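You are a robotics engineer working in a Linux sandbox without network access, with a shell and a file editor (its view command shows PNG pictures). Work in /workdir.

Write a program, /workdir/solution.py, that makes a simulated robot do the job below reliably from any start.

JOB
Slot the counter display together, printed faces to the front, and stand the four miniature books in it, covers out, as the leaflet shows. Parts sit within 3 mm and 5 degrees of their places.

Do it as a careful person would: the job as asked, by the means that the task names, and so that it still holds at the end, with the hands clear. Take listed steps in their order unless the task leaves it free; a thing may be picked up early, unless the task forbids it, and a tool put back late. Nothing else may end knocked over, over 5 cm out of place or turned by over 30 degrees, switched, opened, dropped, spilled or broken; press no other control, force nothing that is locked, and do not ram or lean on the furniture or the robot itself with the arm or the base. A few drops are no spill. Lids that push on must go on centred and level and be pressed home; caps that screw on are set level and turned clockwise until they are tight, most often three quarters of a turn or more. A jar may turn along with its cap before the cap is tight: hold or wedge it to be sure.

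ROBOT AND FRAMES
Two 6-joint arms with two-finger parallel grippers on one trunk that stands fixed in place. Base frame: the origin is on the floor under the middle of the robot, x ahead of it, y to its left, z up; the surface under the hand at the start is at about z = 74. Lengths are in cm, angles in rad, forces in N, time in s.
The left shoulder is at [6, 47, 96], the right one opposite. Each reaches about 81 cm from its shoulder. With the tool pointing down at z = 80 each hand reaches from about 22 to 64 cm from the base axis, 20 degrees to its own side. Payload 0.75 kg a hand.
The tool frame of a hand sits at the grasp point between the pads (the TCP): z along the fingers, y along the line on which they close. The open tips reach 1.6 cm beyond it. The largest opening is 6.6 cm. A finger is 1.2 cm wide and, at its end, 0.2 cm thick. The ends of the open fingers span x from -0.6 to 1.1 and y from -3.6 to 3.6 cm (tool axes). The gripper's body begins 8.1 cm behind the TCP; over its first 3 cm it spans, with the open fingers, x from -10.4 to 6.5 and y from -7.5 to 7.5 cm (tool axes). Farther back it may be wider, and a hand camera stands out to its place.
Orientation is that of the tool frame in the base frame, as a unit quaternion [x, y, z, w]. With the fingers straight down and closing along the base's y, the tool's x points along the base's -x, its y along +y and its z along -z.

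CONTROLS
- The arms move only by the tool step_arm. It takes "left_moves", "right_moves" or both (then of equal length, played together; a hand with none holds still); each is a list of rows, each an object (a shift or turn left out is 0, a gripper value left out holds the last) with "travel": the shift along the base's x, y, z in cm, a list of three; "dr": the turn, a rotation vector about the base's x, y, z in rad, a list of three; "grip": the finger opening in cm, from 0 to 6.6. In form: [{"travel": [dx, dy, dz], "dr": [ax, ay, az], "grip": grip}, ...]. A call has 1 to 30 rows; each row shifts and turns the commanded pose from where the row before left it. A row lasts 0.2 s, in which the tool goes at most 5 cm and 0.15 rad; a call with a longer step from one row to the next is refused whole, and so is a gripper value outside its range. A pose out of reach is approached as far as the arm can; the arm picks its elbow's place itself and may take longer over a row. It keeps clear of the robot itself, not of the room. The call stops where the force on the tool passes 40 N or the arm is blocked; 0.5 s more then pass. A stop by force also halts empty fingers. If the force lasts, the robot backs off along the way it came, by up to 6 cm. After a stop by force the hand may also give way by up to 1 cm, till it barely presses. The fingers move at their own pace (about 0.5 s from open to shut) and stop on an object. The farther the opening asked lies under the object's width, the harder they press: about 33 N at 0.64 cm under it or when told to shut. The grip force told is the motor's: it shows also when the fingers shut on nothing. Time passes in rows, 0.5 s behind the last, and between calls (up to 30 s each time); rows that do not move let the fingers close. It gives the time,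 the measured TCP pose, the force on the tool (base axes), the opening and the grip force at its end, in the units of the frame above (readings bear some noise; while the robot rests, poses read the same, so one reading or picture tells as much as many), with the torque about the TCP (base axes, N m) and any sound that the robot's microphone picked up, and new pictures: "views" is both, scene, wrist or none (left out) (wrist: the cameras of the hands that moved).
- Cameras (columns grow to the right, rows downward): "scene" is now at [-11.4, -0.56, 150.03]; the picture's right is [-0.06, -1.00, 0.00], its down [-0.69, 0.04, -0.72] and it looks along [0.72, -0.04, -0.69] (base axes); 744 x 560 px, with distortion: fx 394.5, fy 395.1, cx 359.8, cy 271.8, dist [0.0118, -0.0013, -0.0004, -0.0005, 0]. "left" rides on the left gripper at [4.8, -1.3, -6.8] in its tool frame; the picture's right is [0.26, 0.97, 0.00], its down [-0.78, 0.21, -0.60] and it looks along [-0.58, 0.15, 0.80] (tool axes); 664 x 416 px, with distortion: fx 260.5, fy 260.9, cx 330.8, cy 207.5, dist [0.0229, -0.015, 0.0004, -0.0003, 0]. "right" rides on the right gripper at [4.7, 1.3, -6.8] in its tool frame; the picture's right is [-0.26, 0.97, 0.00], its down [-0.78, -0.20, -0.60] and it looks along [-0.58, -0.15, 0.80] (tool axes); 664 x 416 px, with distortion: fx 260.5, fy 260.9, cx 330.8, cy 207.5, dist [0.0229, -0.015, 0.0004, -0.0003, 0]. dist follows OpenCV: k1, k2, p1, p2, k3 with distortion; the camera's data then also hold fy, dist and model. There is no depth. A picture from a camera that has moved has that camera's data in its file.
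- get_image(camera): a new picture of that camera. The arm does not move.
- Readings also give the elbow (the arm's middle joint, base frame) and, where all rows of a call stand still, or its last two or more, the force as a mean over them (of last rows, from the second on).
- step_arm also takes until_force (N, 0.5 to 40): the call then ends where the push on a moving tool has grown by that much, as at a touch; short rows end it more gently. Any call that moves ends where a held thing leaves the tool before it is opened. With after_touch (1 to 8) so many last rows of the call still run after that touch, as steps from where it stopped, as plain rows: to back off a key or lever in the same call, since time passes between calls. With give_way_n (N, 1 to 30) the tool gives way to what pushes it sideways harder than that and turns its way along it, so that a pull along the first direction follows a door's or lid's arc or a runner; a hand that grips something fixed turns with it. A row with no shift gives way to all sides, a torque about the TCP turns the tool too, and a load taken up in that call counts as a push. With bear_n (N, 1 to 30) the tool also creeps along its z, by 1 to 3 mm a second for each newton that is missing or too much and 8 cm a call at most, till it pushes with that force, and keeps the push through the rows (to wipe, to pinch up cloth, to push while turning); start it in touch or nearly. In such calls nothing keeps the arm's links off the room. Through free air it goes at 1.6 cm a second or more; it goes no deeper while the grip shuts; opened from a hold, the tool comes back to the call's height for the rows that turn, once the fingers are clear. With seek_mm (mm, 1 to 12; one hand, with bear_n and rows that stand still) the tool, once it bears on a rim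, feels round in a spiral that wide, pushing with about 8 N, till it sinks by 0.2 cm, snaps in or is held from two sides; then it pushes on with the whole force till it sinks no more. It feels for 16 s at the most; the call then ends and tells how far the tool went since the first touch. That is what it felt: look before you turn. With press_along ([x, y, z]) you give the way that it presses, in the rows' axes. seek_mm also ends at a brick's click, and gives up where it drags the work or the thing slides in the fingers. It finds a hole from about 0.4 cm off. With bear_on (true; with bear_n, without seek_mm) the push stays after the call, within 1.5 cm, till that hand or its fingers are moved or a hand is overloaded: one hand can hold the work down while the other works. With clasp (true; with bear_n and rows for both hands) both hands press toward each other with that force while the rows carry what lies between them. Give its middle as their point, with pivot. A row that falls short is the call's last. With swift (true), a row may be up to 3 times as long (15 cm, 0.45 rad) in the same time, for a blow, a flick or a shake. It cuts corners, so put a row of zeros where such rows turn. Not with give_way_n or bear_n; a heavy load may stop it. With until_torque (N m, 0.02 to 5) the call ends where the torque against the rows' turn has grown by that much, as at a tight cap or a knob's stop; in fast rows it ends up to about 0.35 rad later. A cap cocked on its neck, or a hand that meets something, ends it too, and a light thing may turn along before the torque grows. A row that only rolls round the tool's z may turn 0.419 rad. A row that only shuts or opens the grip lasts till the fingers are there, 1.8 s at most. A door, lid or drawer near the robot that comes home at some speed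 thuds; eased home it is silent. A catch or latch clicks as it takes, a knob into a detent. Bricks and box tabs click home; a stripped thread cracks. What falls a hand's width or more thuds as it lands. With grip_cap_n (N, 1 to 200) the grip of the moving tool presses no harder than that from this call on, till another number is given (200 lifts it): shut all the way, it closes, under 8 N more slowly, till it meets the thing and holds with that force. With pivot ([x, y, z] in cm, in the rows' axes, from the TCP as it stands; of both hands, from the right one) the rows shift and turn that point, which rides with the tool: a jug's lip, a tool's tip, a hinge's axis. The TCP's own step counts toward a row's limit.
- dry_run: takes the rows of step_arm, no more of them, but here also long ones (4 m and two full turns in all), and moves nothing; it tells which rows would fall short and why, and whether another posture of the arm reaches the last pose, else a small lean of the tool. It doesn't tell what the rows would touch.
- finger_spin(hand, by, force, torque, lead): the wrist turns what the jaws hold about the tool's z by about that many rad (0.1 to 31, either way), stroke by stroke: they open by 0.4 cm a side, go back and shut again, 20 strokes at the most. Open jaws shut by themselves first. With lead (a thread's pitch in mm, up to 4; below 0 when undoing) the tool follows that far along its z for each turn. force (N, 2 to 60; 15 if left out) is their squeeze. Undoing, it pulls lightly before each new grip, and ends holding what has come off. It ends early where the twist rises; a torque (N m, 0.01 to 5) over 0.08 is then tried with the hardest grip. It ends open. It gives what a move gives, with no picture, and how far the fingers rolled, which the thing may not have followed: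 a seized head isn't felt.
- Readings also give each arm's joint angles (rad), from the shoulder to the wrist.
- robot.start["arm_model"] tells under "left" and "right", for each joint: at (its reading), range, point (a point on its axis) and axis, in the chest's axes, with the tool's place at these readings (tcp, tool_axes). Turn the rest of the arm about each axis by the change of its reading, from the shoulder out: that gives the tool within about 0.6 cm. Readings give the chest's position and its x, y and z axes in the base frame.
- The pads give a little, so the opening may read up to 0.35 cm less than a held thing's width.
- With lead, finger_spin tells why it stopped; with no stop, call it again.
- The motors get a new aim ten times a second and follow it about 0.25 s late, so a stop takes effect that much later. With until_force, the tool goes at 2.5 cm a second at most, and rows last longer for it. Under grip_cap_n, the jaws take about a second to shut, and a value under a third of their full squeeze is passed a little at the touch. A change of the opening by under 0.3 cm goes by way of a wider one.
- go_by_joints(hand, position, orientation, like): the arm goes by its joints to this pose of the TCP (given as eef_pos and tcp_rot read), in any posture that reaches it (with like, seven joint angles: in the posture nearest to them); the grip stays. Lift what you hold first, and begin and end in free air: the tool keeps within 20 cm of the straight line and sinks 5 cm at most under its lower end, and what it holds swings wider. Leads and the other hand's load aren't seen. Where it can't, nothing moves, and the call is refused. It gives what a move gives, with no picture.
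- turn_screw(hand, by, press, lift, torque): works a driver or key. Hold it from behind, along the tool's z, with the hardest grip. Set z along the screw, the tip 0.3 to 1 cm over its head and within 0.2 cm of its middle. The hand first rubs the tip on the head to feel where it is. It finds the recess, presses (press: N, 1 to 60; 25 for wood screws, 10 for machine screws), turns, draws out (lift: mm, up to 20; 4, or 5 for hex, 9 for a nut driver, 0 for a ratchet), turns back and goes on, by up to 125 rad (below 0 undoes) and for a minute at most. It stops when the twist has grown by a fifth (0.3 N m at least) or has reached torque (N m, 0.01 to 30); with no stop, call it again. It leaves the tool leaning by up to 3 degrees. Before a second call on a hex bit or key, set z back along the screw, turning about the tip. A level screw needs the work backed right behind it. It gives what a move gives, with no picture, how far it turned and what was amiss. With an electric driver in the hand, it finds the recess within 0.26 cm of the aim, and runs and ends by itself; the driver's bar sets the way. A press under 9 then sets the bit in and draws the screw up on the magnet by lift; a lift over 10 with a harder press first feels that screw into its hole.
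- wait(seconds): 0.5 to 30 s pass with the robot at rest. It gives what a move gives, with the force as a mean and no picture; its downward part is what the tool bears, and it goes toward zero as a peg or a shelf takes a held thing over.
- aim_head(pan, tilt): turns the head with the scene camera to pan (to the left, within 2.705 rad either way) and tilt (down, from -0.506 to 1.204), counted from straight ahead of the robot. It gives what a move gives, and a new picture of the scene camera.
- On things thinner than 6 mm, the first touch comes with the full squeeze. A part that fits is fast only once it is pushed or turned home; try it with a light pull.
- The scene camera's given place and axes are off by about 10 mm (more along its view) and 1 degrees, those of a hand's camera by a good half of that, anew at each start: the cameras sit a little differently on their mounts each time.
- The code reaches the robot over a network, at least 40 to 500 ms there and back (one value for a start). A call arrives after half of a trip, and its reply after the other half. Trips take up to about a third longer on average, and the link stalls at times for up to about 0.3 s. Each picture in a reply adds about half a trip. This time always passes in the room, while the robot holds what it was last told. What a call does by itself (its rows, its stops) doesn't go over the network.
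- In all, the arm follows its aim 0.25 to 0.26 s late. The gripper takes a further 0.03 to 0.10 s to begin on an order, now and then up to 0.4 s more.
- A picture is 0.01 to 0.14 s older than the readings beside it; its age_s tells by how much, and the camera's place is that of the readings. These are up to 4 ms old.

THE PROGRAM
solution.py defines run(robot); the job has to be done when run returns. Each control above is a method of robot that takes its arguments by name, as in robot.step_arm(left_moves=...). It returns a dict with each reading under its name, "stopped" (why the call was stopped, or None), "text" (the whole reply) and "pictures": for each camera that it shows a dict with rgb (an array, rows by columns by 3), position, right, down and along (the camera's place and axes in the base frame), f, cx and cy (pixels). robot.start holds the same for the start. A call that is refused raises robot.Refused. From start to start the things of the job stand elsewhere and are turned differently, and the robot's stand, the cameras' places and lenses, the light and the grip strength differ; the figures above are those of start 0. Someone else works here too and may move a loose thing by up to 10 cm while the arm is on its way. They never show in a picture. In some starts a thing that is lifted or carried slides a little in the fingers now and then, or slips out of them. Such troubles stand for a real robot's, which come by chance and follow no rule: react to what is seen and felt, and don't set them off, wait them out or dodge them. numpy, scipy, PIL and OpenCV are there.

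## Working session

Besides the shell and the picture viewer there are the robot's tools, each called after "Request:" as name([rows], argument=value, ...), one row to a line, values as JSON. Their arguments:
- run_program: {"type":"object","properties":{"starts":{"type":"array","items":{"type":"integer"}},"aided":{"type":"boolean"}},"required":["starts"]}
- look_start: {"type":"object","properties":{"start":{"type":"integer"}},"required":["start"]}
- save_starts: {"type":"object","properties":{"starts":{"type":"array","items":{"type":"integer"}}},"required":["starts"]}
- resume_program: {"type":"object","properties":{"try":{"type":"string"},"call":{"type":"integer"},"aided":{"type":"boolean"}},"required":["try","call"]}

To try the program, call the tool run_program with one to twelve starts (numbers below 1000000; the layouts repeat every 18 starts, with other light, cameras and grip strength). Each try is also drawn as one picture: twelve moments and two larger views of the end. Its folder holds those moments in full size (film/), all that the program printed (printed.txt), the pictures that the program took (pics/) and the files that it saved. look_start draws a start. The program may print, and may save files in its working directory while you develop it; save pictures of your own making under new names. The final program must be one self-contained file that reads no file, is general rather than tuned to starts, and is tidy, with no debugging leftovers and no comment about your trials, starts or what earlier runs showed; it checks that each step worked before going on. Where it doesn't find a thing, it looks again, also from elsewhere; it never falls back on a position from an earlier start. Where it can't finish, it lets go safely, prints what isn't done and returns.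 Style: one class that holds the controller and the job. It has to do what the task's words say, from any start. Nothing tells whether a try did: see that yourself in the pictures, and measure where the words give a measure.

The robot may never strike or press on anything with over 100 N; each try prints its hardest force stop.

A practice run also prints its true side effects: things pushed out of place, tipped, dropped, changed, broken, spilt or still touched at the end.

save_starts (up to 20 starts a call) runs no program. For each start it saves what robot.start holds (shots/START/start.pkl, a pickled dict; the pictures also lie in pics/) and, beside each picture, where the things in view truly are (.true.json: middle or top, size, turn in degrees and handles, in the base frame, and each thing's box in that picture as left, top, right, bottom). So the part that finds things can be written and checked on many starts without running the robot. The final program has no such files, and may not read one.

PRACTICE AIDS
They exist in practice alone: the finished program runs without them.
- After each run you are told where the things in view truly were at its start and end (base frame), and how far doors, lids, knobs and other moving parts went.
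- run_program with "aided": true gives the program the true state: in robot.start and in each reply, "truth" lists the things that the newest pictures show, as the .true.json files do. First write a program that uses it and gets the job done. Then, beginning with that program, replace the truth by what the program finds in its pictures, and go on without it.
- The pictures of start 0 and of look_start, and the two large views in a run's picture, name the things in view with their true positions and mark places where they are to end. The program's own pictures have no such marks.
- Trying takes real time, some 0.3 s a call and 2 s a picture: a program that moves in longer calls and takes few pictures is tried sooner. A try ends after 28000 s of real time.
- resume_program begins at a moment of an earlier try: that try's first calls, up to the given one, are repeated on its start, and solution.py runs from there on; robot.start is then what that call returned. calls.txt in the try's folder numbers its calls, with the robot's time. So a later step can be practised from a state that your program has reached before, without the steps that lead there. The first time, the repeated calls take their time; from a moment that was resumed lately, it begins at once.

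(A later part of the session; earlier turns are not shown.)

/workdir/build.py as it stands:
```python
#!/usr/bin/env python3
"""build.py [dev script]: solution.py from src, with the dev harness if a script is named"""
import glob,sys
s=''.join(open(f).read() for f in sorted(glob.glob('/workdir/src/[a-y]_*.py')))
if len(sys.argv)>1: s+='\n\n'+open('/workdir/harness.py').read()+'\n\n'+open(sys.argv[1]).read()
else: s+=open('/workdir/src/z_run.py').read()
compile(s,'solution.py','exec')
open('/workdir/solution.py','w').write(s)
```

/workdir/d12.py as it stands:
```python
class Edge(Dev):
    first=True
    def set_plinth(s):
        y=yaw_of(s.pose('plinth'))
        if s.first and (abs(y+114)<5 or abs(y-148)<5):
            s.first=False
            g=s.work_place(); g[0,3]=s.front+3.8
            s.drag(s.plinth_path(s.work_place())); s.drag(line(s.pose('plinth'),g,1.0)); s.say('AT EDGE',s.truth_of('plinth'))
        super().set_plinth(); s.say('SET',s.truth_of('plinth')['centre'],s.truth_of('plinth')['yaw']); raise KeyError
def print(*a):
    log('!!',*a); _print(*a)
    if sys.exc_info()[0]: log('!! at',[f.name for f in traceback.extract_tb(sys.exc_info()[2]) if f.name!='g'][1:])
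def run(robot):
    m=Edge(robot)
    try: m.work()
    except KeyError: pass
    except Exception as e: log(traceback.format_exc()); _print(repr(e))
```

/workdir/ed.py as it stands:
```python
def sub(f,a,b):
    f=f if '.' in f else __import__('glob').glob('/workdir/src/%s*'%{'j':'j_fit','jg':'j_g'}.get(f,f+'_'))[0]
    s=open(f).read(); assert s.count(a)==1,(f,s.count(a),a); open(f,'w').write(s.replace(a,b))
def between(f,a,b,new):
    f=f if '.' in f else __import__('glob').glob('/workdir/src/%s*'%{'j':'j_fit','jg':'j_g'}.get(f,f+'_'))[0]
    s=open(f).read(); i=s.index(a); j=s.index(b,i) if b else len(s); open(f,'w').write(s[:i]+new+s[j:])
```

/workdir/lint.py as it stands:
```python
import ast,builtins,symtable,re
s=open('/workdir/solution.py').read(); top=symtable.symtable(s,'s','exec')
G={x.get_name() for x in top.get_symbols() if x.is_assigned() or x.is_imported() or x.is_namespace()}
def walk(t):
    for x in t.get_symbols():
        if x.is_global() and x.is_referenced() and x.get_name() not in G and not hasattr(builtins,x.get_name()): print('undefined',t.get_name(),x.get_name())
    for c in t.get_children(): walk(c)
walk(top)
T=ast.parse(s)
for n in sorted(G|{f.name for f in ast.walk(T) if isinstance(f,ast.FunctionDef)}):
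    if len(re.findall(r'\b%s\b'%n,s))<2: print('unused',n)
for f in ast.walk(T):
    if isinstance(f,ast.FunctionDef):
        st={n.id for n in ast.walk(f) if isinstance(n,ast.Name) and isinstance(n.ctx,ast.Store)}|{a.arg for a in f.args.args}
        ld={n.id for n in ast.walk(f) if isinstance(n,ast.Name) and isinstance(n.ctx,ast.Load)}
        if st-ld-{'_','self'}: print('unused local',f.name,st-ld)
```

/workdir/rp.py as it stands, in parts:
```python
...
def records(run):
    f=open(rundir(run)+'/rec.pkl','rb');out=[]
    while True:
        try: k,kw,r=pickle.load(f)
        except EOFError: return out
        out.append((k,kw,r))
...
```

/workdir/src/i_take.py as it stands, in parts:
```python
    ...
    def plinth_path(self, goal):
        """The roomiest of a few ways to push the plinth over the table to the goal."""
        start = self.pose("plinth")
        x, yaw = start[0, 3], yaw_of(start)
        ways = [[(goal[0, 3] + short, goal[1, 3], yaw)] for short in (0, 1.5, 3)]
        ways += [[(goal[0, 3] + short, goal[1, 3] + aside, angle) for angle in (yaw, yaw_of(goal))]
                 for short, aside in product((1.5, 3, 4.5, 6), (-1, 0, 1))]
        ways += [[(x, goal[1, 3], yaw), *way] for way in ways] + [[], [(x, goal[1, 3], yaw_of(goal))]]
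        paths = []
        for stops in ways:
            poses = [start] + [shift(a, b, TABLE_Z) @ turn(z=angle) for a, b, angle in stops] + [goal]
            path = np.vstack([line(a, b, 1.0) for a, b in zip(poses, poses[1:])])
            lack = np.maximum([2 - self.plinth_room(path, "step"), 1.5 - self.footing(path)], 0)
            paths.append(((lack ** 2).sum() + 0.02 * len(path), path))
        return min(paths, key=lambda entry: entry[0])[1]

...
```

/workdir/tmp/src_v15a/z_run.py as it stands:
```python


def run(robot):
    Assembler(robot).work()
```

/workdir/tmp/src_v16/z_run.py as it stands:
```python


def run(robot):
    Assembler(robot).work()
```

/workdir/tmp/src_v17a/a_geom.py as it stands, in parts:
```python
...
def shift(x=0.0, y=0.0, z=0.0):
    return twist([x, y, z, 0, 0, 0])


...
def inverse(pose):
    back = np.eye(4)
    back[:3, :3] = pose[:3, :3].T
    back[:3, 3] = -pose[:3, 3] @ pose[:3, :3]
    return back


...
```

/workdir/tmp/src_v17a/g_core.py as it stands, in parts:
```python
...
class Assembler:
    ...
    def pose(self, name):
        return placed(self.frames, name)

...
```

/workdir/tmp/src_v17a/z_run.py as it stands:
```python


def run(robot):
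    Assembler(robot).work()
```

Request:
run_program(starts=[203,211,177,178,181,210,205,207], aided=true)

```text
start 203: the program ran to its end; ended at 80 s after 43 calls; force stops 0; side effects: none; picture: runs/044_start203/film.png
truly, at the start (base frame, cm): display plinth middle [47.7, -5.4, 75.0], turned 22.0 degrees; side panel middle [51.5, 21.5, 82.5], turned -89.0 degrees; side panel middle [51.6, 14.5, 82.5], turned -89.0 degrees; front lip middle [34.6, -36.3, 76.6], turned -83.0 degrees; middle panel middle [54.2, -33.9, 79.2], turned -83.0 degrees; back panel middle [60.0, -33.3, 83.3], turned -83.0 degrees; card step middle [41.7, -43.5, 77.8], turned -64.0 degrees; header sign middle [48.0, -34.7, 78.8], turned -83.0 degrees; red miniature book middle [41.1, 13.6, 78.9], turned -179.0 degrees; green miniature book middle [34.4, 20.8, 78.9], turned 57.0 degrees; yellow miniature book middle [41.0, 23.0, 78.9], turned -179.0 degrees; blue miniature book middle [34.6, 13.5, 78.9], turned -179.0 degrees; cross panel holder middle [47.5, -34.7, 75.0], turned -83.0 degrees; side panel holder middle [45.5, 18.3, 75.1], turned -89.0 degrees
truly, at the end (base frame, cm): display plinth middle [35.6, -5.7, 75.0], turned -146.0 degrees; side panel middle [51.5, 21.5, 82.5], turned -89.0 degrees; side panel middle [51.6, 14.5, 82.5], turned -89.0 degrees; front lip middle [34.6, -36.3, 76.6], turned -83.0 degrees; middle panel middle [54.2, -33.9, 79.2], turned -83.0 degrees; back panel middle [60.0, -33.3, 83.3], turned -83.0 degrees; card step middle [41.7, -43.5, 77.8], turned -64.0 degrees; header sign middle [48.0, -34.7, 78.8], turned -83.0 degrees; red miniature book middle [41.1, 13.6, 78.9], turned -179.0 degrees; green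 miniature book middle [34.4, 20.8, 78.9], turned 57.0 degrees; yellow miniature book middle [41.0, 23.0, 78.9], turned -179.0 degrees; blue miniature book middle [34.6, 13.5, 78.9], turned -179.0 degrees; cross panel holder middle [47.5, -34.7, 75.0], turned -83.0 degrees; side panel holder middle [45.5, 18.3, 75.1], turned -89.0 degrees

start 211: the program ran to its end; ended at 89 s after 44 calls; force stops 0; side effects: none; picture: runs/044_start211/film.png
truly, at the start (base frame, cm): display plinth middle [42.6, 9.1, 75.0], turned -7.0 degrees; side panel middle [52.3, 34.9, 82.5], turned -84.0 degrees; side panel middle [52.9, 27.9, 82.5], turned -84.0 degrees; front lip middle [33.6, -20.2, 76.6], turned -91.0 degrees; middle panel middle [53.4, -20.4, 79.2], turned -91.0 degrees; back panel middle [59.2, -20.5, 83.3], turned -91.0 degrees; card step middle [36.1, -6.1, 77.0], turned 2.0 degrees; header sign middle [47.1, -20.3, 78.8], turned -91.0 degrees; red miniature book middle [42.6, 26.1, 78.9], turned -174.0 degrees; green miniature book middle [35.2, 34.8, 78.9], turned -174.0 degrees; yellow miniature book middle [41.6, 35.4, 78.9], turned -174.0 degrees; blue miniature book middle [36.1, 25.4, 78.9], turned -174.0 degrees; cross panel holder middle [46.6, -20.3, 75.0], turned -91.0 degrees; side panel holder middle [46.6, 31.2, 75.1], turned -84.0 degrees
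truly, at the end (base frame, cm): display plinth middle [36.5, 3.8, 75.0], turned -146.0 degrees; side panel middle [52.3, 34.9, 82.5], turned -84.0 degrees; side panel middle [52.9, 27.9, 82.5], turned -84.0 degrees; front lip middle [33.6, -20.2, 76.6], turned -91.0 degrees; middle panel middle [53.4, -20.4, 79.2], turned -91.0 degrees; back panel middle [59.2, -20.5, 83.3], turned -91.0 degrees; card step middle [39.9, -20.0, 77.8], turned -90.0 degrees; header sign middle [47.1, -20.3, 78.8], turned -91.0 degrees; red miniature book middle [42.6, 26.1, 78.9], turned -174.0 degrees; green miniature book middle [35.2, 34.8, 78.9], turned -174.0 degrees; yellow miniature book middle [41.6, 35.4, 78.9], turned -174.0 degrees; blue miniature book middle [36.1, 25.4, 78.9], turned -174.0 degrees; cross panel holder middle [46.6, -20.3, 75.0], turned -91.0 degrees; side panel holder middle [46.6, 31.2, 75.1], turned -84.0 degrees; counter display leaflet middle [76.9, 19.8, 87.3], turned -81.0 degrees

start 177: the program ran to its end; ended at 84 s after 43 calls; force stops 0; side effects: none; picture: runs/044_start177/film.png
truly, at the start (base frame, cm): display plinth middle [37.5, -5.6, 75.0], turned 93.0 degrees; side panel middle [51.8, 26.8, 82.5], turned -94.0 degrees; side panel middle [51.4, 19.8, 82.5], turned -94.0 degrees; front lip middle [34.3, -30.2, 76.6], turned -94.0 degrees; middle panel middle [54.1, -31.4, 79.2], turned -94.0 degrees; back panel middle [59.9, -31.8, 83.3], turned -94.0 degrees; card step middle [40.8, -30.6, 77.8], turned -94.0 degrees; header sign middle [47.8, -31.0, 78.8], turned -94.0 degrees; red miniature book middle [39.5, 17.8, 78.9], turned 124.0 degrees; green miniature book middle [35.0, 28.6, 78.9], turned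 176.0 degrees; yellow miniature book middle [41.5, 29.0, 78.9], turned 176.0 degrees; blue miniature book middle [34.4, 20.1, 78.9], turned 176.0 degrees; cross panel holder middle [47.3, -31.0, 75.0], turned -94.0 degrees; side panel holder middle [45.6, 24.1, 75.1], turned -94.0 degrees; counter display leaflet middle [72.7, 4.4, 87.3], turned -91.0 degrees
truly, at the end (base frame, cm): display plinth middle [36.2, -6.8, 75.0], turned -150.0 degrees; side panel middle [51.8, 26.8, 82.5], turned -94.0 degrees; side panel middle [51.4, 19.8, 82.5], turned -94.0 degrees; front lip middle [34.3, -30.2, 76.6], turned -94.0 degrees; middle panel middle [54.1, -31.4, 79.2], turned -94.0 degrees; back panel middle [59.9, -31.8, 83.3], turned -94.0 degrees; card step middle [40.8, -30.6, 77.8], turned -94.0 degrees; header sign middle [47.8, -31.0, 78.8], turned -94.0 degrees; red miniature book middle [39.5, 17.8, 78.9], turned 124.0 degrees; green miniature book middle [35.0, 28.6, 78.9], turned 176.0 degrees; yellow miniature book middle [41.5, 29.0, 78.9], turned 176.0 degrees; blue miniature book middle [34.4, 20.1, 78.9], turned 176.0 degrees; cross panel holder middle [47.3, -31.0, 75.0], turned -94.0 degrees; side panel holder middle [45.6, 24.1, 75.1], turned -94.0 degrees
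Trouble: the right arm was stopped: stopped in row 30 (right hand): the held thing left the tool; the commanded pose is now the measured one

start 178: the program ran to its end; ended at 115 s after 55 calls; force stops 0; side effects: none; picture: runs/044_start178/film.png
truly, at the start (base frame, cm): display plinth middle [53.8, -1.2, 75.0], turned -63.0 degrees; side panel middle [50.7, 25.9, 82.5], turned -92.0 degrees; side panel middle [50.5, 18.9, 82.5], turned -92.0 degrees; front lip middle [34.3, -27.0, 76.6], turned -87.0 degrees; middle panel middle [54.1, -26.0, 79.2], turned -87.0 degrees; back panel middle [59.9, -25.7, 83.3], turned -87.0 degrees; card step middle [34.9, 0.5, 77.0], turned 100.0 degrees; header sign middle [47.8, -26.3, 78.8], turned -87.0 degrees; red miniature book middle [40.0, 18.4, 78.9], turned 178.0 degrees; green miniature book middle [33.8, 28.0, 78.9], turned 178.0 degrees; yellow miniature book middle [39.5, 26.7, 78.9], turned -5.0 degrees; blue miniature book middle [33.5, 18.6, 78.9], turned 178.0 degrees; side panel holder middle [44.6, 22.9, 75.1], turned -92.0 degrees; cross panel holder middle [47.3, -26.3, 75.0], turned -87.0 degrees
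truly, at the end (base frame, cm): display plinth middle [37.3, -3.4, 75.0], turned -146.0 degrees; side panel middle [50.7, 25.9, 82.5], turned -92.0 degrees; side panel middle [50.5, 18.9, 82.5], turned -92.0 degrees; front lip middle [34.3, -27.0, 76.6], turned -87.0 degrees; middle panel middle [54.1, -26.0, 79.2], turned -87.0 degrees; back panel middle [59.9, -25.7, 83.3], turned -87.0 degrees; card step middle [40.8, -26.5, 77.8], turned -86.0 degrees; header sign middle [47.8, -26.3, 78.8], turned -87.0 degrees; red miniature book middle [40.0, 18.4, 78.9], turned 178.0 degrees; green miniature book middle [33.8, 28.0, 78.9], turned 178.0 degrees; yellow miniature book middle [39.5, 26.7, 78.9], turned -5.0 degrees; blue miniature book middle [33.5, 18.6, 78.9], turned 178.0 degrees; cross panel holder middle [47.3, -26.3, 75.0], turned -87.0 degrees; side panel holder middle [44.6, 22.9, 75.1], turned -92.0 degrees; counter display leaflet middle [76.5, -5.1, 87.3], turned -90.0 degrees
Trouble: the step is not where it was

start 181: the program ran to its end; ended at 86 s after 40 calls; force stops 0; side effects: none; picture: runs/044_start181/film.png
truly, at the start (base frame, cm): display plinth middle [56.9, 3.0, 75.0], turned 85.0 degrees; side panel middle [57.2, 30.4, 82.5], turned -96.0 degrees; side panel middle [56.5, 23.4, 82.5], turned -96.0 degrees; front lip middle [39.5, -21.4, 76.6], turned -90.0 degrees; middle panel middle [59.3, -21.3, 79.2], turned -90.0 degrees; back panel middle [65.1, -21.2, 83.3], turned -90.0 degrees; card step middle [46.0, -21.4, 77.8], turned -90.0 degrees; header sign middle [53.0, -21.3, 78.8], turned -90.0 degrees; red miniature book middle [46.0, 23.7, 78.9], turned 174.0 degrees; green miniature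 book middle [40.5, 33.7, 78.9], turned 174.0 degrees; yellow miniature book middle [46.9, 33.0, 78.9], turned 174.0 degrees; blue miniature book middle [39.5, 24.4, 78.9], turned 174.0 degrees; cross panel holder middle [52.5, -21.3, 75.0], turned -90.0 degrees; side panel holder middle [50.9, 27.9, 75.1], turned -96.0 degrees
truly, at the end (base frame, cm): display plinth middle [39.9, 1.3, 75.0], turned -150.0 degrees; side panel middle [57.2, 30.4, 82.5], turned -96.0 degrees; side panel middle [56.5, 23.4, 82.5], turned -96.0 degrees; front lip middle [39.5, -21.4, 76.6], turned -90.0 degrees; middle panel middle [59.3, -21.3, 79.2], turned -90.0 degrees; back panel middle [65.1, -21.2, 83.3], turned -90.0 degrees; card step middle [46.0, -21.4, 77.8], turned -90.0 degrees; header sign middle [53.0, -21.3, 78.8], turned -90.0 degrees; red miniature book middle [46.0, 23.7, 78.9], turned 174.0 degrees; green miniature book middle [40.5, 33.7, 78.9], turned 174.0 degrees; blue miniature book middle [39.5, 24.4, 78.9], turned 174.0 degrees; cross panel holder middle [52.5, -21.3, 75.0], turned -90.0 degrees; side panel holder middle [50.9, 27.9, 75.1], turned -96.0 degrees

start 210: the program ran to its end; ended at 119 s after 58 calls; force stops 0; side effects: none; picture: runs/044_start210/film.png
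truly, at the start (base frame, cm): display plinth middle [47.3, 0.0, 75.0], turned 40.0 degrees; side panel middle [53.9, 31.8, 82.5], turned -88.0 degrees; side panel middle [54.2, 24.8, 82.5], turned -88.0 degrees; front lip middle [34.5, -30.6, 76.6], turned -75.0 degrees; middle panel middle [53.6, -25.6, 79.2], turned -75.0 degrees; back panel middle [59.2, -24.1, 83.3], turned -75.0 degrees; card step middle [40.2, -27.5, 77.8], turned 98.0 degrees; header sign middle [47.5, -27.2, 78.8], turned -75.0 degrees; red miniature book middle [43.7, 23.6, 78.9], turned -178.0 degrees; green miniature book middle [35.3, 30.6, 78.9], turned -159.0 degrees; yellow miniature book middle [43.4, 33.0, 78.9], turned -178.0 degrees; blue miniature book middle [37.2, 23.3, 78.9], turned -178.0 degrees; cross panel holder middle [47.0, -27.3, 75.0], turned -75.0 degrees; side panel holder middle [48.1, 28.4, 75.1], turned -88.0 degrees
truly, at the end (base frame, cm): display plinth middle [36.2, -5.9, 75.0], turned -151.0 degrees; side panel middle [53.9, 31.8, 82.5], turned -88.0 degrees; side panel middle [54.2, 24.8, 82.5], turned -88.0 degrees; front lip middle [34.5, -30.6, 76.6], turned -75.0 degrees; middle panel middle [53.6, -25.6, 79.2], turned -75.0 degrees; back panel middle [59.2, -24.1, 83.3], turned -75.0 degrees; card step middle [40.2, -27.5, 77.8], turned 98.0 degrees; red miniature book middle [43.7, 23.6, 78.9], turned -178.0 degrees; green miniature book middle [35.3, 30.6, 78.9], turned -159.0 degrees; yellow miniature book middle [43.4, 33.0, 78.9], turned -178.0 degrees; blue miniature book middle [37.2, 23.3, 78.9], turned -178.0 degrees; cross panel holder middle [47.0, -27.3, 75.0], turned -75.0 degrees; side panel holder middle [48.1, 28.4, 75.1],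 turned -88.0 degrees
Trouble: the plinth is not where it was

start 205: the program ran to its end; ended at 260 s after 169 calls; force stops 0; side effects: display step on the floor; picture: runs/044_start205/film.png
truly, at the start (base frame, cm): display plinth middle [49.1, -9.3, 75.0], turned -114.0 degrees; side panel middle [47.6, 22.1, 82.5], turned -93.0 degrees; side panel middle [47.3, 15.1, 82.5], turned -93.0 degrees; front lip middle [29.5, -38.8, 76.6], turned -80.0 degrees; middle panel middle [49.0, -35.4, 79.2], turned -80.0 degrees; back panel middle [54.7, -34.3, 83.3], turned -80.0 degrees; card step middle [32.2, -9.2, 77.0], turned -84.0 degrees; header sign middle [42.8, -36.5, 78.8], turned -80.0 degrees; red miniature book middle [36.7, 14.9, 78.9], turned 177.0 degrees; green miniature book middle [30.7, 24.6, 78.9], turned 177.0 degrees; yellow miniature book middle [37.2, 24.2, 78.9], turned 177.0 degrees; blue miniature book middle [30.2, 15.2, 78.9], turned 177.0 degrees; cross panel holder middle [42.3, -36.5, 75.0], turned -80.0 degrees; side panel holder middle [41.5, 19.3, 75.1], turned -93.0 degrees; counter display leaflet middle [72.7, -6.3, 87.3], turned -87.0 degrees
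truly, at the end (base frame, cm): display plinth middle [32.0, -6.3, 75.0], turned -143.0 degrees; side panel middle [47.6, 22.1, 82.5], turned -93.0 degrees; side panel middle [47.3, 15.1, 82.5], turned -93.0 degrees; front lip middle [29.5, -38.8, 76.6], turned -80.0 degrees; middle panel middle [49.0, -35.4, 79.2], turned -80.0 degrees; back panel middle [54.7, -34.3, 83.3], turned -80.0 degrees; header sign middle [42.8, -36.5, 78.8], turned -80.0 degrees; red miniature book middle [36.7, 14.9, 78.9], turned 177.0 degrees; green miniature book middle [30.7, 24.6, 78.9], turned 177.0 degrees; yellow miniature book middle [37.2, 24.2, 78.9], turned 177.0 degrees; blue miniature book middle [30.2, 15.2, 78.9], turned 177.0 degrees; cross panel holder middle [42.3, -36.5, 75.0], turned -80.0 degrees; side panel holder middle [41.5, 19.3, 75.1], turned -93.0 degrees
Trouble: the step is not where it was
Trouble: the step is not to be seen
Trouble: the step is not to be seen
Trouble: the step is not to be seen
Trouble: the step is not to be seen
Trouble: the step is not to be seen
Trouble: the step is not to be seen
Not in place: left side, right side, step, back, middle, lip, header, red, green, yellow, blue

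start 207: the program ran to its end; ended at 96 s after 54 calls; force stops 0; side effects: none; picture: runs/044_start207/film.png
truly, at the start (base frame, cm): display plinth middle [48.4, -0.6, 75.0], turned 148.0 degrees; side panel middle [47.6, 27.0, 82.5], turned -95.0 degrees; side panel middle [47.1, 20.0, 82.5], turned -95.0 degrees; front lip middle [28.3, -27.9, 76.6], turned -85.0 degrees; middle panel middle [48.0, -26.2, 79.2], turned -85.0 degrees; back panel middle [53.8, -25.7, 83.3], turned -85.0 degrees; card step middle [34.8, -27.3, 77.8], turned -85.0 degrees; header sign middle [41.8, -26.7, 78.8], turned -85.0 degrees; red miniature book middle [36.5, 20.0, 78.9], turned 175.0 degrees; green miniature book middle [30.8, 29.9, 78.9], turned 175.0 degrees; yellow miniature book middle [37.3, 29.4, 78.9], turned 175.0 degrees; blue miniature book middle [30.1, 20.5, 78.9], turned 175.0 degrees; side panel holder middle [41.4, 24.4, 75.1], turned -95.0 degrees; cross panel holder middle [41.3, -26.8, 75.0], turned -85.0 degrees; counter display leaflet middle [72.4, -3.5, 87.3], turned -91.0 degrees
truly, at the end (base frame, cm): display plinth middle [35.1, -3.8, 75.0], turned -151.0 degrees; side panel middle [47.6, 27.0, 82.5], turned -95.0 degrees; side panel middle [47.1, 20.0, 82.5], turned -95.0 degrees; front lip middle [28.3, -27.9, 76.6], turned -85.0 degrees; middle panel middle [48.0, -26.2, 79.2], turned -85.0 degrees; back panel middle [53.8, -25.7, 83.3], turned -85.0 degrees; card step middle [34.8, -27.3, 77.8], turned -85.0 degrees; header sign middle [41.8, -26.7, 78.8], turned -85.0 degrees; red miniature book middle [36.5, 20.0, 78.9], turned 175.0 degrees; green miniature book middle [30.8, 29.9, 78.9], turned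 175.0 degrees; yellow miniature book middle [37.3, 29.4, 78.9], turned 175.0 degrees; blue miniature book middle [30.1, 20.5, 78.9], turned 175.0 degrees; cross panel holder middle [41.3, -26.8, 75.0], turned -85.0 degrees; side panel holder middle [41.4, 24.4, 75.1], turned -95.0 degrees; counter display leaflet middle [72.4, -3.5, 87.3], turned -91.0 degrees
```

```bash
cd /workdir; ./build.py; for n in 205 207 177 210; do echo "== $n"; W=150 ./lg2 044_start$n | grep -vE "s\] (cross|lip|header|middle|back|side|left s|right s|step|red|green|yellow|blue)|reckon| stroke" | head -$([ $n = 205 ] && echo 16 || echo 34); done; cat > t98.py <<'E'
from mock import *
for n in (177,207,210):
  rec=records('044_start%d'%n); print(n); last=None
  for i,(k,kw,r) in enumerate(rec):
    if k=='step_arm':
        h='left' if 'left_moves' in kw else 'right'
        if r[h+'_finger_gap']<2.6: print(i,h,len(kw[h+'_moves']),r[h+'_eef_pos'],r[h+'_force'],r[h+'_finger_gap'])
    if r.get('truth') and kw.get('camera')=='scene':
        t=[t for t in r['truth'] if 'plinth' in t['name']][0]
        if t['centre']!=last: print(i,'   true',t['centre'],t['yaw'],t['tilt'])
        last=t['centre']
E
python3 t98.py
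```

```text
== 205
[10 11s] fit#1 scene+left+right cross holder 201/0.71 moved [0 -.06 0 0 0 -.01] err [.11 -.17 -.01] .2 1.6s
[10 11s] plinth [49.06 -9.29 74.01] -114 err [-.04 .01 .01] .0 [.63 9.]
[10 11s] DRAG [49.06 -9.29] -114 to [36. -6.13]
[13 25s] fit#2 left+scene plinth 448/0.81 moved [-.11 .09 .01 0 .02 .31] err [.08 .08 .02] .4 .2s
[16 28s] fit#3 left+scene plinth 442/0.74 moved [.12 -.09 0 0 0 -.15] err [-.05 .01 .02] .2 .2s
[17 33s] THRUST l miss [.09 -.03 -.11] rot [.3 .1 .3]
[18 34s] gap left .0 -> 2.3
[21 41s] gap left 2.7 -> 2.71
[24 43s] fit#4 left+scene plinth 321/0.72 moved [-1.34 .93 .01 0 .01 6.89] err [-.5 -.05 .01] .2 .2s
[24 43s] DRAG [38.5 -6.35] -139 to [26.3 -6.13]
[27 46s] fit#5 left+scene plinth 348/0.78 moved [-.11 .15 0 -.01 .01 .07] err [-.33 -.09 .01] .2 .2s
[30 49s] fit#6 left+scene plinth 352/0.72 moved [-.09 .02 0 . .01 .34] err [-.25 -.05 .01] .6 .2s
[35 64s] THRUST l miss [-.09 .03 -.23] rot [.1 -.3 -.1]
[36 65s] gap left .0 -> 2.29
[39 70s] gap left 2.7 -> 2.7
[42 72s] fit#7 left+scene plinth 453/0.84 moved [-.49 .48 0 0 .01 1.87] err [-.33 -.02 .] .4 .2s
== 207
[10 12s] fit#1 scene+left+right cross holder 283/0.70 moved [.02 -.04 0 .01 -.01 .02] err [.5 .06 -.01] .4 1.4s
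[10 12s] plinth [48.83 -.43 74.01] 148 err [.43 .17 .01] .2 [1.32 9.]
[10 12s] DRAG [48.83 -.43] 148 to [36. -3.56]
[13 25s] fit#2 left+scene plinth 390/0.71 moved [.06 -.32 0 0 0 -.34] err [.55 .47 .01] -.1 .2s
[16 28s] fit#3 left+scene plinth 498/0.65 moved [.02 .17 0 0 0 .09] err [.44 .34 .01] -.1 .2s
[17 33s] THRUST l miss [.06 .33 -.51] rot [-.3 -.2 -.3]
[18 37s] wiggle .2
[19 40s] wiggle .35
[20 41s] gap left .0 -> .01
[22 43s] gap left 2.7 -> 2.69
[25 45s] fit#4 left+scene plinth 564/0.82 moved [-.47 .24 0 0 0 -.73] err [.21 .29 .01] .2 .2s
[25 45s] DRAG [49.11 -.71] 147 to [26.8 -3.56]
[28 48s] fit#5 left+scene plinth 359/0.71 moved [-.05 .02 0 0 0 -.16] err [.24 .24 .01] .1 .2s
[31 52s] fit#6 left+scene plinth 313/0.76 moved [-.02 .02 0 0 0 .07] err [.24 .21 .01] .1 .1s
[32 56s] THRUST l miss [-.03 -.04 .01] rot [-.1 -.2 .1]
[33 57s] gap left .0 -> 2.29
[36 64s] gap left 2.7 -> 2.67
[39 67s] fit#7 left+scene plinth 312/0.68 moved [-.23 .05 0 0 0 -.66] err [.26 .32 .] .2 .2s
[39 67s] AT EDGE {'name': 'display plinth', 'centre': [33.7, -3.0, 75.0], 'size': [20.0, 14.6, 2.0], 'yaw': -169.0, 'tilt': 0, 'foot_top_z': [74.0, 76
[39 67s] DRAG [33.96 -2.68] -169 to [36. -3.56]
[43 78s] fit#8 right+scene plinth 231/0.74 moved [-.1 .19 0 0 0 -.06] err [.4 .15 .] .2 .1s
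[46 82s] fit#9 right+scene plinth 262/0.74 moved [-.04 -.02 0 0 0 .01] err [.43 .18 .] .2 .2s
[47 87s] THRUST r miss [.22 0 -.17] rot [-.2 .7 .3]
[48 88s] gap right .0 -> 2.3
[51 93s] gap right 2.7 -> 2.68
[54 96s] fit#10 right+scene plinth 249/0.77 moved [.34 -.19 0 . 0 -2.49] err [.51 .22 .] .5 .1s
[54 96s] == checkpoint plinth
[54 96s] SET [35.1, -3.8, 75.0] -151.0
== 177
[10 11s] fit#1 scene+left+right cross holder 279/0.71 moved [.04 .03 0 .01 0 -.01] err [.52 .35 -.] 1.0 .8s
[10 11s] plinth [37.82 -5.26 74.] 94 err [.32 .34 .] .7 [.33 9.]
[10 11s] DRAG [37.82 -5.26] 94 to [36. -6.06]
[13 25s] fit#2 right+scene plinth 401/0.75 moved [-.19 -.19 0 . 0 -.1] err [.52 .17 .] .6 .2s
[16 28s] fit#3 right+scene plinth 404/0.77 moved [.05 .03 0 0 0 -.07] err [.49 .21 .] .5 .2s
[17 33s] THRUST r miss [-.09 .07 -.09] rot [.2 -.4 -.4]
[18 34s] gap right .0 -> 2.28
[22 49s] gap right 2.7 -> 2.7
!! Trouble: the right arm was stopped: stopped in row 30 (right hand): the held thing left the tool; the commanded pose is now the measured one
!! at ['assemble', 'set_plinth', 'set_plinth', 'set_plinth', 'drag', 'drag', 'tow', 'play', 'send']
[24 53s] RECOVER
[28 56s] fit#4 scene+left+right cross holder 283/0.69 plinth 249/0.10 moved [-.08 -.01 0 . 0 .] err [.51 .43 -.] 1.0 .5s
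[28 56s] fit#5 scene+left+right plinth 307/0.65 moved [0 -.02 0 .01 0 -180.] err [.36 .41 .] .4 .6s
[28 56s] plinth [40.76 -5.49 74.] -152 err [.36 .41 .] .4 [.83 9.]
[28 56s] DRAG [40.76 -5.49] -152 to [36. -5.98]
[31 65s] fit#6 right+scene plinth 357/0.85 moved [.08 .06 0 . 0 .] err [.31 .32 .] .4 .2s
[34 68s] fit#7 right+scene plinth 291/0.81 moved [-.08 -.07 0 . 0 -.02] err [.35 .41 .] .4 .2s
[35 73s] THRUST r miss [-.01 .15 -.39] rot [-.2 .2 .]
[36 76s] wiggle .2
[37 77s] gap right .0 -> 2.31
[40 81s] gap right 2.7 -> 2.7
[43 83s] fit#8 right+scene plinth 341/0.83 moved [-.15 .54 0 . 0 -1.64] err [.21 .44 .] .4 .2s
[43 83s] == checkpoint plinth
[43 83s] SET [36.2, -6.8, 75.0] -150.0
== 210
[10 11s] fit#1 scene+left+right cross holder 267/0.71 moved [.03 -.01 0 0 0 -.04] err [.37 0 -.] .1 1.2s
[10 11s] plinth [47.47 .13 74.01] 40 err [.17 .13 .01] .3 [1.24 9.]
[10 11s] DRAG [47.47 .13] 40 to [36. -5.8]
[13 25s] fit#2 right+scene plinth 260/0.36 moved [. 0 . 0 . .] err [-3.73 -3.07 .01] .3 .2s
[13 25s] fit#3 right+scene plinth 212/0.76 moved [1.77 -.53 0 .01 -.01 -.01] err [-2.03 -2.32 .01] .3 .2s
[16 29s] fit#4 right+scene plinth 243/0.36 moved [. 0 . 0 . .] err [-2.03 -2.32 .01] .3 .1s
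[16 29s] fit#5 right+scene plinth 238/0.38 moved [. 0 . 0 . .] err [-2.03 -2.32 .01] .3 .2s
!! Trouble: the plinth is not where it was
!! at ['assemble', 'set_plinth', 'set_plinth', 'set_plinth', 'drag', 'drag', 'reach', 'follow', 'expect']
[18 34s] RECOVER
[22 39s] fit#6 scene+left+right cross holder 244/0.73 plinth 299/0.33 moved [.06 -.05 0 0 . -.12] err [.34 -.07 -.] -.0 .6s
[22 39s] fit#7 scene+left+right plinth 279/0.84 moved [.03 0 .01 0 0 -.] err [.19 .11 .01] .0 .6s
[22 39s] plinth [51.39 3.31 74.01] 40 err [.19 .11 .01] .0 [1.02 9.]
[22 39s] DRAG [51.39 3.31] 40 to [36. -5.86]
[25 47s] fit#8 left+scene plinth 261/0.76 moved [.13 .06 0 0 0 .04] err [.25 .24 .01] .1 .2s
[28 51s] fit#9 left+scene plinth 285/0.70 moved [-.07 -.02 0 0 . .07] err [.21 .19 .01] .1 .1s
[33 65s] THRUST l miss [-.19 .16 -.33] rot [-.1 -.1 .]
[34 68s] wiggle .2
[35 69s] gap left .0 -> 2.29
[39 84s] gap left 2.7 -> 2.69
[42 86s] fit#10 left+scene plinth 174/0.88 moved [.09 .6 0 0 0 -1.64] err [.21 .37 .] .5 .1s
[42 86s] DRAG [40.91 -3.23] 152 to [36. -5.86]
[46 96s] fit#11 right+scene plinth 396/0.75 moved [-.21 .26 0 0 0 .12] err [.27 .05 .] .6 .2s
[49 100s] fit#12 right+scene plinth 341/0.62 moved [-.07 0 0 0 . -.41] err [.33 .02 .] .2 .2s
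[51 107s] THRUST r miss [.12 .07 .15] rot [-.1 .6 .2]
[52 108s] gap right .0 -> 2.28
[55 117s] gap right 2.7 -> 2.7
[58 118s] fit#13 right+scene plinth 403/0.70 moved [-.4 .13 0 0 0 -2.98] err [.21 .14 -.] .0 .2s
[58 118s] == checkpoint plinth
[58 118s] SET [36.2, -5.9, 75.0] -151.0
177
8    true [37.5, -5.6, 75.0] 93.0 0
18 right 1 [33.69, 2.45, 77.14] [-0.8, -3.2, 4.8] 2.28
19 right 30 [30.92, -4.9, 77.31] [2.1, 3.1, -2.5] 2.29
20 right 30 [33.02, -14.26, 77.82] [-2.4, -2.1, 0.5] 0.0
21 right 1 [33.0, -14.3, 77.81] [-2.1, -2.3, 0.9] 0.0
26    true [40.4, -5.9, 75.0] -152.0 0
37 right 1 [32.84, -11.08, 77.09] [-1.6, -3.0, 5.3] 2.31
38 right 8 [28.84, -12.34, 77.16] [3.1, 2.4, -3.8] 2.31
39 right 1 [28.83, -12.33, 77.16] [0.6, 1.2, -3.3] 2.31
43    true [36.2, -6.8, 75.0] -150.0 0
207
8    true [48.4, -0.6, 75.0] 148.0 0
20 left 1 [43.19, 8.03, 77.51] [-3.2, 3.0, 12.2] 0.01
21 left 1 [43.13, 8.02, 77.54] [0.5, 1.5, -0.9] 0.01
25    true [48.9, -1.0, 75.0] 147.0 0
33 left 1 [41.46, 4.67, 77.0] [-0.7, 1.2, 5.8] 2.29
34 left 23 [25.41, -3.77, 77.06] [-0.8, 4.6, -1.1] 2.29
35 left 1 [25.4, -3.78, 77.1] [-0.5, 2.6, -2.6] 2.29
39    true [33.7, -3.0, 75.0] -169.0 0
48 right 1 [24.87, -5.02, 77.55] [-0.6, -2.4, 4.1] 2.3
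49 right 13 [27.44, -8.45, 77.59] [0.7, 3.9, -2.1] 2.3
50 right 1 [27.45, -8.48, 77.59] [-0.4, -1.1, -2.9] 2.3
54    true [35.1, -3.8, 75.0] -151.0 0
210
8    true [47.3, 0.0, 75.0] 40.0 0
13    true [51.2, 3.2, 75.0] 40.0 0
35 left 1 [57.97, 9.04, 77.2] [-2.0, 1.7, 3.6] 2.29
36 left 30 [42.98, 8.06, 77.35] [-2.7, 3.2, -0.4] 2.28
37 left 23 [32.8, 0.52, 77.38] [-2.0, 5.9, 0.4] 2.28
38 left 1 [32.75, 0.4, 77.39] [1.2, -3.0, -1.6] 2.28
42    true [40.7, -3.6, 75.0] 151.0 0
52 right 1 [33.23, 0.42, 77.01] [-0.7, -1.5, 5.5] 2.28
53 right 30 [28.7, -10.79, 77.12] [3.4, 4.3, -3.4] 2.28
54 right 1 [28.7, -10.79, 77.13] [-0.5, -1.8, -2.6] 2.28
58    true [36.2, -5.9, 75.0] -151.0 0
```

```bash
cd /workdir; cat > tmp/edit19.py <<'E'
from ed import *
sub('i','''        start = self.pose("plinth")
        poses = shift(z=0.1) @ np.array([start, start, *path, path[-1]]) @ inverse(start) @ self.pose(hand.name)
        poses[:-1, 2, 3] += 0.65 * (self.footing(start[None])[0] < 1 and poses[0, 0, 3] < start[0, 3])
''','''        start = self.pose("plinth")
        path = np.array([start, start, *path])
        poses, footing = shift(z=0.1) @ path @ inverse(start) @ self.pose(hand.name), self.footing(path)
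        if footing[0] < 1 and poses[0, 0, 3] < start[0, 3]:
            poses[footing < 2, 2, 3] += 0.65
''')
E
PYTHONPATH=. python3 tmp/edit19.py; sed -i 's/if s.first and .*/if s.first:/; s/s.drag(s.plinth_path(s.work_place())); /super().set_plinth(); /' d12.py; python3 mock.py "m.set_plinth()" 1 10; ./build.py d12.py
```

```text
1 [39.   0.8] 41s 12p 0cpu drag 77 r1.2 f2.2 | drag 50 r2.2 f2.2
10 [41.   -1.85] 16s 6p 0cpu drag -9 r2.4 f4.4
```

Request:
run_program(starts=[208,209,202,177], aided=true)

```text
start 208: the program ran to its end; ended at 102 s after 60 calls; force stops 0; side effects: none; picture: runs/045_start208/film.png
truly, at the start (base frame, cm): display plinth middle [46.4, 3.2, 75.0], turned -139.0 degrees; side panel middle [57.0, 32.1, 82.5], turned -84.0 degrees; side panel middle [57.8, 25.2, 82.5], turned -84.0 degrees; front lip middle [38.2, -25.5, 76.6], turned -83.0 degrees; middle panel middle [57.8, -23.2, 79.2], turned -83.0 degrees; back panel middle [63.6, -22.5, 83.3], turned -83.0 degrees; card step middle [45.1, -29.9, 77.8], turned -81.0 degrees; header sign middle [51.6, -23.9, 78.8], turned -83.0 degrees; red miniature book middle [47.5, 23.1, 78.9], turned -174.0 degrees; green miniature book middle [41.5, 33.4, 78.9], turned 72.0 degrees; yellow miniature book middle [47.3, 34.3, 78.9], turned -161.0 degrees; blue miniature book middle [41.0, 22.4, 78.9], turned -174.0 degrees; side panel holder middle [51.4, 28.3, 75.1], turned -84.0 degrees; cross panel holder middle [51.1, -24.0, 75.0], turned -83.0 degrees
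truly, at the end (base frame, cm): display plinth middle [40.4, -1.9, 75.0], turned -146.0 degrees; side panel middle [57.0, 32.1, 82.5], turned -84.0 degrees; side panel middle [57.8, 25.2, 82.5], turned -84.0 degrees; front lip middle [38.2, -25.5, 76.6], turned -83.0 degrees; middle panel middle [57.8, -23.2, 79.2], turned -83.0 degrees; back panel middle [63.6, -22.5, 83.3], turned -83.0 degrees; card step middle [45.1, -29.9, 77.8], turned -81.0 degrees; header sign middle [51.6, -23.9, 78.8], turned -83.0 degrees; red miniature book middle [47.5, 23.1, 78.9], turned -174.0 degrees; green miniature book middle [41.5, 33.4, 78.9], turned 72.0 degrees; blue miniature book middle [41.0, 22.4, 78.9], turned -174.0 degrees; cross panel holder middle [51.1, -24.0, 75.0], turned -83.0 degrees; side panel holder middle [51.4, 28.3, 75.1], turned -84.0 degrees

start 209: the program ran to its end; ended at 87 s after 53 calls; force stops 0; side effects: none; picture: runs/045_start209/film.png
truly, at the start (base frame, cm): display plinth middle [46.5, -1.7, 75.0], turned -157.0 degrees; side panel middle [59.0, 27.8, 82.5], turned -86.0 degrees; side panel middle [59.4, 20.8, 82.5], turned -86.0 degrees; front lip middle [41.2, -27.4, 76.6], turned -103.0 degrees; middle panel middle [60.5, -31.7, 79.2], turned -103.0 degrees; back panel middle [66.1, -33.0, 83.3], turned -103.0 degrees; card step middle [47.5, -28.8, 77.8], turned -103.0 degrees; header sign middle [54.3, -30.4, 78.8], turned -103.0 degrees; red miniature book middle [49.0, 19.3, 78.9], turned -176.0 degrees; green miniature book middle [41.9, 28.2, 78.9], turned -176.0 degrees; yellow miniature book middle [48.4, 28.6, 78.9], turned -176.0 degrees; blue miniature book middle [42.5, 18.8, 78.9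], turned -176.0 degrees; cross panel holder middle [53.8, -30.2, 75.0], turned -103.0 degrees
truly, at the end (base frame, cm): display plinth middle [41.3, -5.8, 75.0], turned -149.0 degrees; side panel middle [59.0, 27.8, 82.5], turned -86.0 degrees; side panel middle [59.4, 20.8, 82.5], turned -86.0 degrees; front lip middle [41.2, -27.4, 76.6], turned -103.0 degrees; middle panel middle [60.5, -31.7, 79.2], turned -103.0 degrees; back panel middle [66.1, -33.0, 83.3], turned -103.0 degrees; card step middle [47.5, -28.8, 77.8], turned -103.0 degrees; header sign middle [54.3, -30.4, 78.8], turned -103.0 degrees; red miniature book middle [49.0, 19.3, 78.9], turned -176.0 degrees; green miniature book middle [41.9, 28.2, 78.9], turned -176.0 degrees; yellow miniature book middle [48.4, 28.6, 78.9], turned -176.0 degrees; blue miniature book middle [42.5, 18.8, 78.9], turned -176.0 degrees; cross panel holder middle [53.8, -30.2, 75.0], turned -103.0 degrees; side panel holder middle [53.2, 24.3, 75.1], turned -86.0 degrees

start 202: the program ran to its end; ended at 125 s after 82 calls; force stops 0; side effects: none; picture: runs/045_start202/film.png
truly, at the start (base frame, cm): display plinth middle [46.2, -12.7, 75.0], turned 173.0 degrees; side panel middle [59.8, 14.6, 82.5], turned -100.0 degrees; side panel middle [58.6, 7.7, 82.5], turned -100.0 degrees; front lip middle [41.2, -39.8, 76.6], turned -77.0 degrees; middle panel middle [60.5, -35.4, 79.2], turned -77.0 degrees; back panel middle [66.1, -34.2, 83.3], turned -77.0 degrees; card step middle [43.9, -31.2, 77.8], turned 99.0 degrees; header sign middle [54.3, -36.8, 78.8], turned -77.0 degrees; red miniature book middle [48.1, 8.6, 78.9], turned 170.0 degrees; green miniature book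 middle [43.3, 18.9, 78.9], turned 170.0 degrees; yellow miniature book middle [49.7, 17.9, 78.9], turned 170.0 degrees; blue miniature book middle [41.2, 7.1, 78.9], turned 158.0 degrees; side panel holder middle [53.4, 12.5, 75.1], turned -100.0 degrees; cross panel holder middle [53.8, -36.9, 75.0], turned -77.0 degrees
truly, at the end (base frame, cm): display plinth middle [40.1, -9.5, 75.0], turned -147.0 degrees; side panel middle [59.8, 14.6, 82.5], turned -100.0 degrees; side panel middle [58.6, 7.7, 82.5], turned -100.0 degrees; front lip middle [41.2, -39.8, 76.6], turned -77.0 degrees; middle panel middle [60.5, -35.4, 79.2], turned -77.0 degrees; back panel middle [66.1, -34.2, 83.3], turned -77.0 degrees; card step middle [43.9, -31.2, 77.8], turned 99.0 degrees; header sign middle [54.3, -36.8, 78.8], turned -77.0 degrees; red miniature book middle [48.1, 8.6, 78.9], turned 170.0 degrees; green miniature book middle [43.3, 18.9, 78.9], turned 170.0 degrees; yellow miniature book middle [49.7, 17.9, 78.9], turned 170.0 degrees; blue miniature book middle [41.2, 7.1, 78.9], turned 158.0 degrees; cross panel holder middle [53.8, -36.9, 75.0], turned -77.0 degrees; side panel holder middle [53.4, 12.5, 75.1], turned -100.0 degrees

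start 177: the program ran to its end; ended at 89 s after 44 calls; force stops 0; side effects: none; picture: runs/045_start177/film.png
truly, at the start (base frame, cm): display plinth middle [37.5, -5.6, 75.0], turned 93.0 degrees; side panel middle [51.8, 26.8, 82.5], turned -94.0 degrees; side panel middle [51.4, 19.8, 82.5], turned -94.0 degrees; front lip middle [34.3, -30.2, 76.6], turned -94.0 degrees; middle panel middle [54.1, -31.4, 79.2], turned -94.0 degrees; back panel middle [59.9, -31.8, 83.3], turned -94.0 degrees; card step middle [40.8, -30.6, 77.8], turned -94.0 degrees; header sign middle [47.8, -31.0, 78.8], turned -94.0 degrees; red miniature book middle [39.5, 17.8, 78.9], turned 124.0 degrees; green miniature book middle [35.0, 28.6, 78.9], turned 176.0 degrees; yellow miniature book middle [41.5, 29.0, 78.9], turned 176.0 degrees; blue miniature book middle [34.4, 20.1, 78.9], turned 176.0 degrees; cross panel holder middle [47.3, -31.0, 75.0], turned -94.0 degrees; side panel holder middle [45.6, 24.1, 75.1], turned -94.0 degrees; counter display leaflet middle [72.7, 4.4, 87.3], turned -91.0 degrees
truly, at the end (base frame, cm): display plinth middle [36.1, -6.7, 75.0], turned -150.0 degrees; side panel middle [51.8, 26.8, 82.5], turned -94.0 degrees; side panel middle [51.4, 19.8, 82.5], turned -94.0 degrees; front lip middle [34.3, -30.2, 76.6], turned -94.0 degrees; middle panel middle [54.1, -31.4, 79.2], turned -94.0 degrees; back panel middle [59.9, -31.8, 83.3], turned -94.0 degrees; card step middle [40.8, -30.6, 77.8], turned -94.0 degrees; header sign middle [47.8, -31.0, 78.8], turned -94.0 degrees; red miniature book middle [39.5, 17.8, 78.9], turned 124.0 degrees; green miniature book middle [35.0, 28.6, 78.9], turned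 176.0 degrees; yellow miniature book middle [41.5, 29.0, 78.9], turned 176.0 degrees; blue miniature book middle [34.4, 20.1, 78.9], turned 176.0 degrees; cross panel holder middle [47.3, -31.0, 75.0], turned -94.0 degrees; side panel holder middle [45.6, 24.1, 75.1], turned -94.0 degrees
Trouble: the right arm was stopped: stopped in row 2 (right hand): the held thing left the tool; the commanded pose is now the measured one
```

```bash
cd /workdir; ./build.py; python3 lint.py; awk 'length>120' solution.py | head; sed -i "s/(177,207,210)/(208,209,202,177)/; s/044_/045_/" t98.py; python3 t98.py; W=150 ./lg2 045_start177 | grep -E "DRAG|THRUST|gap|!!|SET|EDGE"
```

```text
unused __init__
unused local finger_scores {'edges'}
208
8    true [46.4, 3.2, 75.0] -139.0 0
24 right 1 [39.82, -2.83, 77.61] [-1.8, -1.8, 11.4] 0.0
25 right 1 [39.81, -2.83, 77.61] [1.3, 1.7, 0.4] 0.0
29    true [46.6, 3.3, 75.0] -139.0 0
38 right 1 [39.84, -3.05, 77.23] [-1.0, -2.3, 6.4] 2.27
39 right 10 [33.55, -6.89, 77.33] [4.1, 4.2, -2.9] 2.32
40 right 1 [33.54, -6.91, 77.34] [1.3, 0.0, -2.3] 2.29
44    true [41.0, -1.8, 75.0] -149.0 0
55 left 1 [31.48, -3.5, 77.26] [-2.5, 5.4, 3.6] 0.0
56 left 1 [31.45, -3.45, 77.3] [-2.1, 3.6, 0.5] 0.0
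60    true [40.4, -1.9, 75.0] -146.0 0
209
8    true [46.5, -1.7, 75.0] -157.0 0
18 right 1 [38.26, -5.38, 77.25] [-4.8, -5.5, 6.4] 2.3
19 right 9 [33.85, -10.91, 77.35] [4.7, 3.6, -1.9] 2.3
20 right 1 [33.82, -10.91, 77.35] [-0.2, -0.9, -2.2] 2.3
24    true [41.2, -5.9, 75.0] -149.0 0
33 right 1 [33.62, -10.95, 77.12] [-2.3, -2.9, 2.9] 2.3
34 right 7 [29.12, -11.09, 77.17] [3.8, 3.5, -2.6] 2.3
35 right 1 [29.09, -11.11, 77.18] [-0.2, -0.8, -2.0] 2.3
39    true [36.7, -6.3, 75.0] -150.0 0
47 right 1 [26.94, -7.53, 77.15] [-0.2, -2.1, 2.7] 2.29
48 right 10 [31.6, -7.26, 77.22] [4.5, 4.7, -2.7] 2.29
49 right 1 [31.6, -7.23, 77.23] [-0.3, 1.0, 0.4] 2.29
53    true [41.3, -5.8, 75.0] -149.0 0
202
8    true [46.2, -12.7, 75.0] 173.0 0
18 right 1 [37.1, -11.56, 77.09] [-0.3, -1.4, 2.3] 2.3
19 right 19 [33.65, -15.15, 77.17] [2.9, 1.3, -1.9] 2.37
20 right 1 [33.64, -15.16, 77.16] [-1.5, -0.1, 0.5] 2.31
24    true [41.8, -11.4, 75.0] -155.0 0
33 right 1 [33.55, -15.15, 77.0] [-1.1, -1.9, 6.3] 2.32
34 right 6 [33.49, -15.37, 77.01] [2.2, 0.2, -4.1] 2.29
35 right 1 [33.48, -15.38, 77.02] [-0.6, -0.3, -1.8] 2.28
39    true [41.2, -11.1, 75.0] -151.0 0
47 right 1 [31.21, -11.84, 77.0] [-2.3, -3.4, 3.6] 2.28
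48 right 7 [26.38, -11.75, 77.02] [3.4, 3.8, -3.4] 2.28
49 right 1 [26.35, -11.74, 77.03] [0.4, -0.6, -2.9] 2.28
53    true [36.2, -10.7, 75.0] -148.0 0
63 right 1 [30.78, -18.26, 77.34] [-0.8, 0.7, 10.5] 0.0
64 right 1 [30.9, -18.23, 77.53] [0.9, -0.3, -1.5] 0.0
76 right 1 [28.53, -15.48, 76.99] [-1.0, -0.8, 4.1] 2.34
77 right 7 [32.61, -14.59, 77.15] [-6.6, -3.3, 4.0] 2.34
78 right 1 [32.61, -14.58, 77.14] [-1.5, -1.6, 3.0] 2.34
82    true [40.1, -9.5, 75.0] -147.0 0
177
8    true [37.5, -5.6, 75.0] 93.0 0
19 right 1 [33.72, 2.37, 77.16] [-2.9, -4.7, 4.2] 2.3
20 right 30 [30.98, -5.01, 77.33] [1.7, 3.2, -2.6] 2.32
21 right 30 [32.96, -14.85, 77.43] [4.5, 2.7, -3.3] 2.31
22 right 2 [31.12, -14.97, 77.66] [-1.5, -2.0, 1.0] 0.01
23 right 1 [31.16, -14.97, 77.67] [-1.4, -2.3, 0.2] 0.01
28    true [38.2, -6.6, 75.0] -152.0 0
38 right 1 [30.6, -11.72, 77.08] [-2.9, -5.6, 6.8] 2.31
39 right 5 [28.74, -12.15, 77.12] [3.5, 2.6, -3.6] 2.31
40 right 1 [28.72, -12.15, 77.15] [0.1, 0.4, -2.6] 2.31
44    true [36.1, -6.7, 75.0] -150.0 0
[10 11s] DRAG [37.89 -5.23] 94 to [36. -6.03]
[18 39s] THRUST r miss [-.09 -.03 -.08] rot [-.2 .4 .4]
[19 40s] gap right .0 -> 2.3
[24 57s] gap right 2.7 -> 2.7
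!! Trouble: the right arm was stopped: stopped in row 2 (right hand): the held thing left the tool; the commanded pose is now the measured one
!! at ['assemble', 'set_plinth', 'set_plinth', 'set_plinth', 'drag', 'drag', 'tow', 'play', 'send']
[30 64s] DRAG [38.66 -6.12] -152 to [36. -5.93]
[37 81s] THRUST r miss [-.06 -.03 .04] rot [-.1 .1 .2]
[38 82s] gap right .0 -> 2.31
[41 86s] gap right 2.7 -> 2.7
[44 88s] SET [36.1, -6.7, 75.0] -150.0
```

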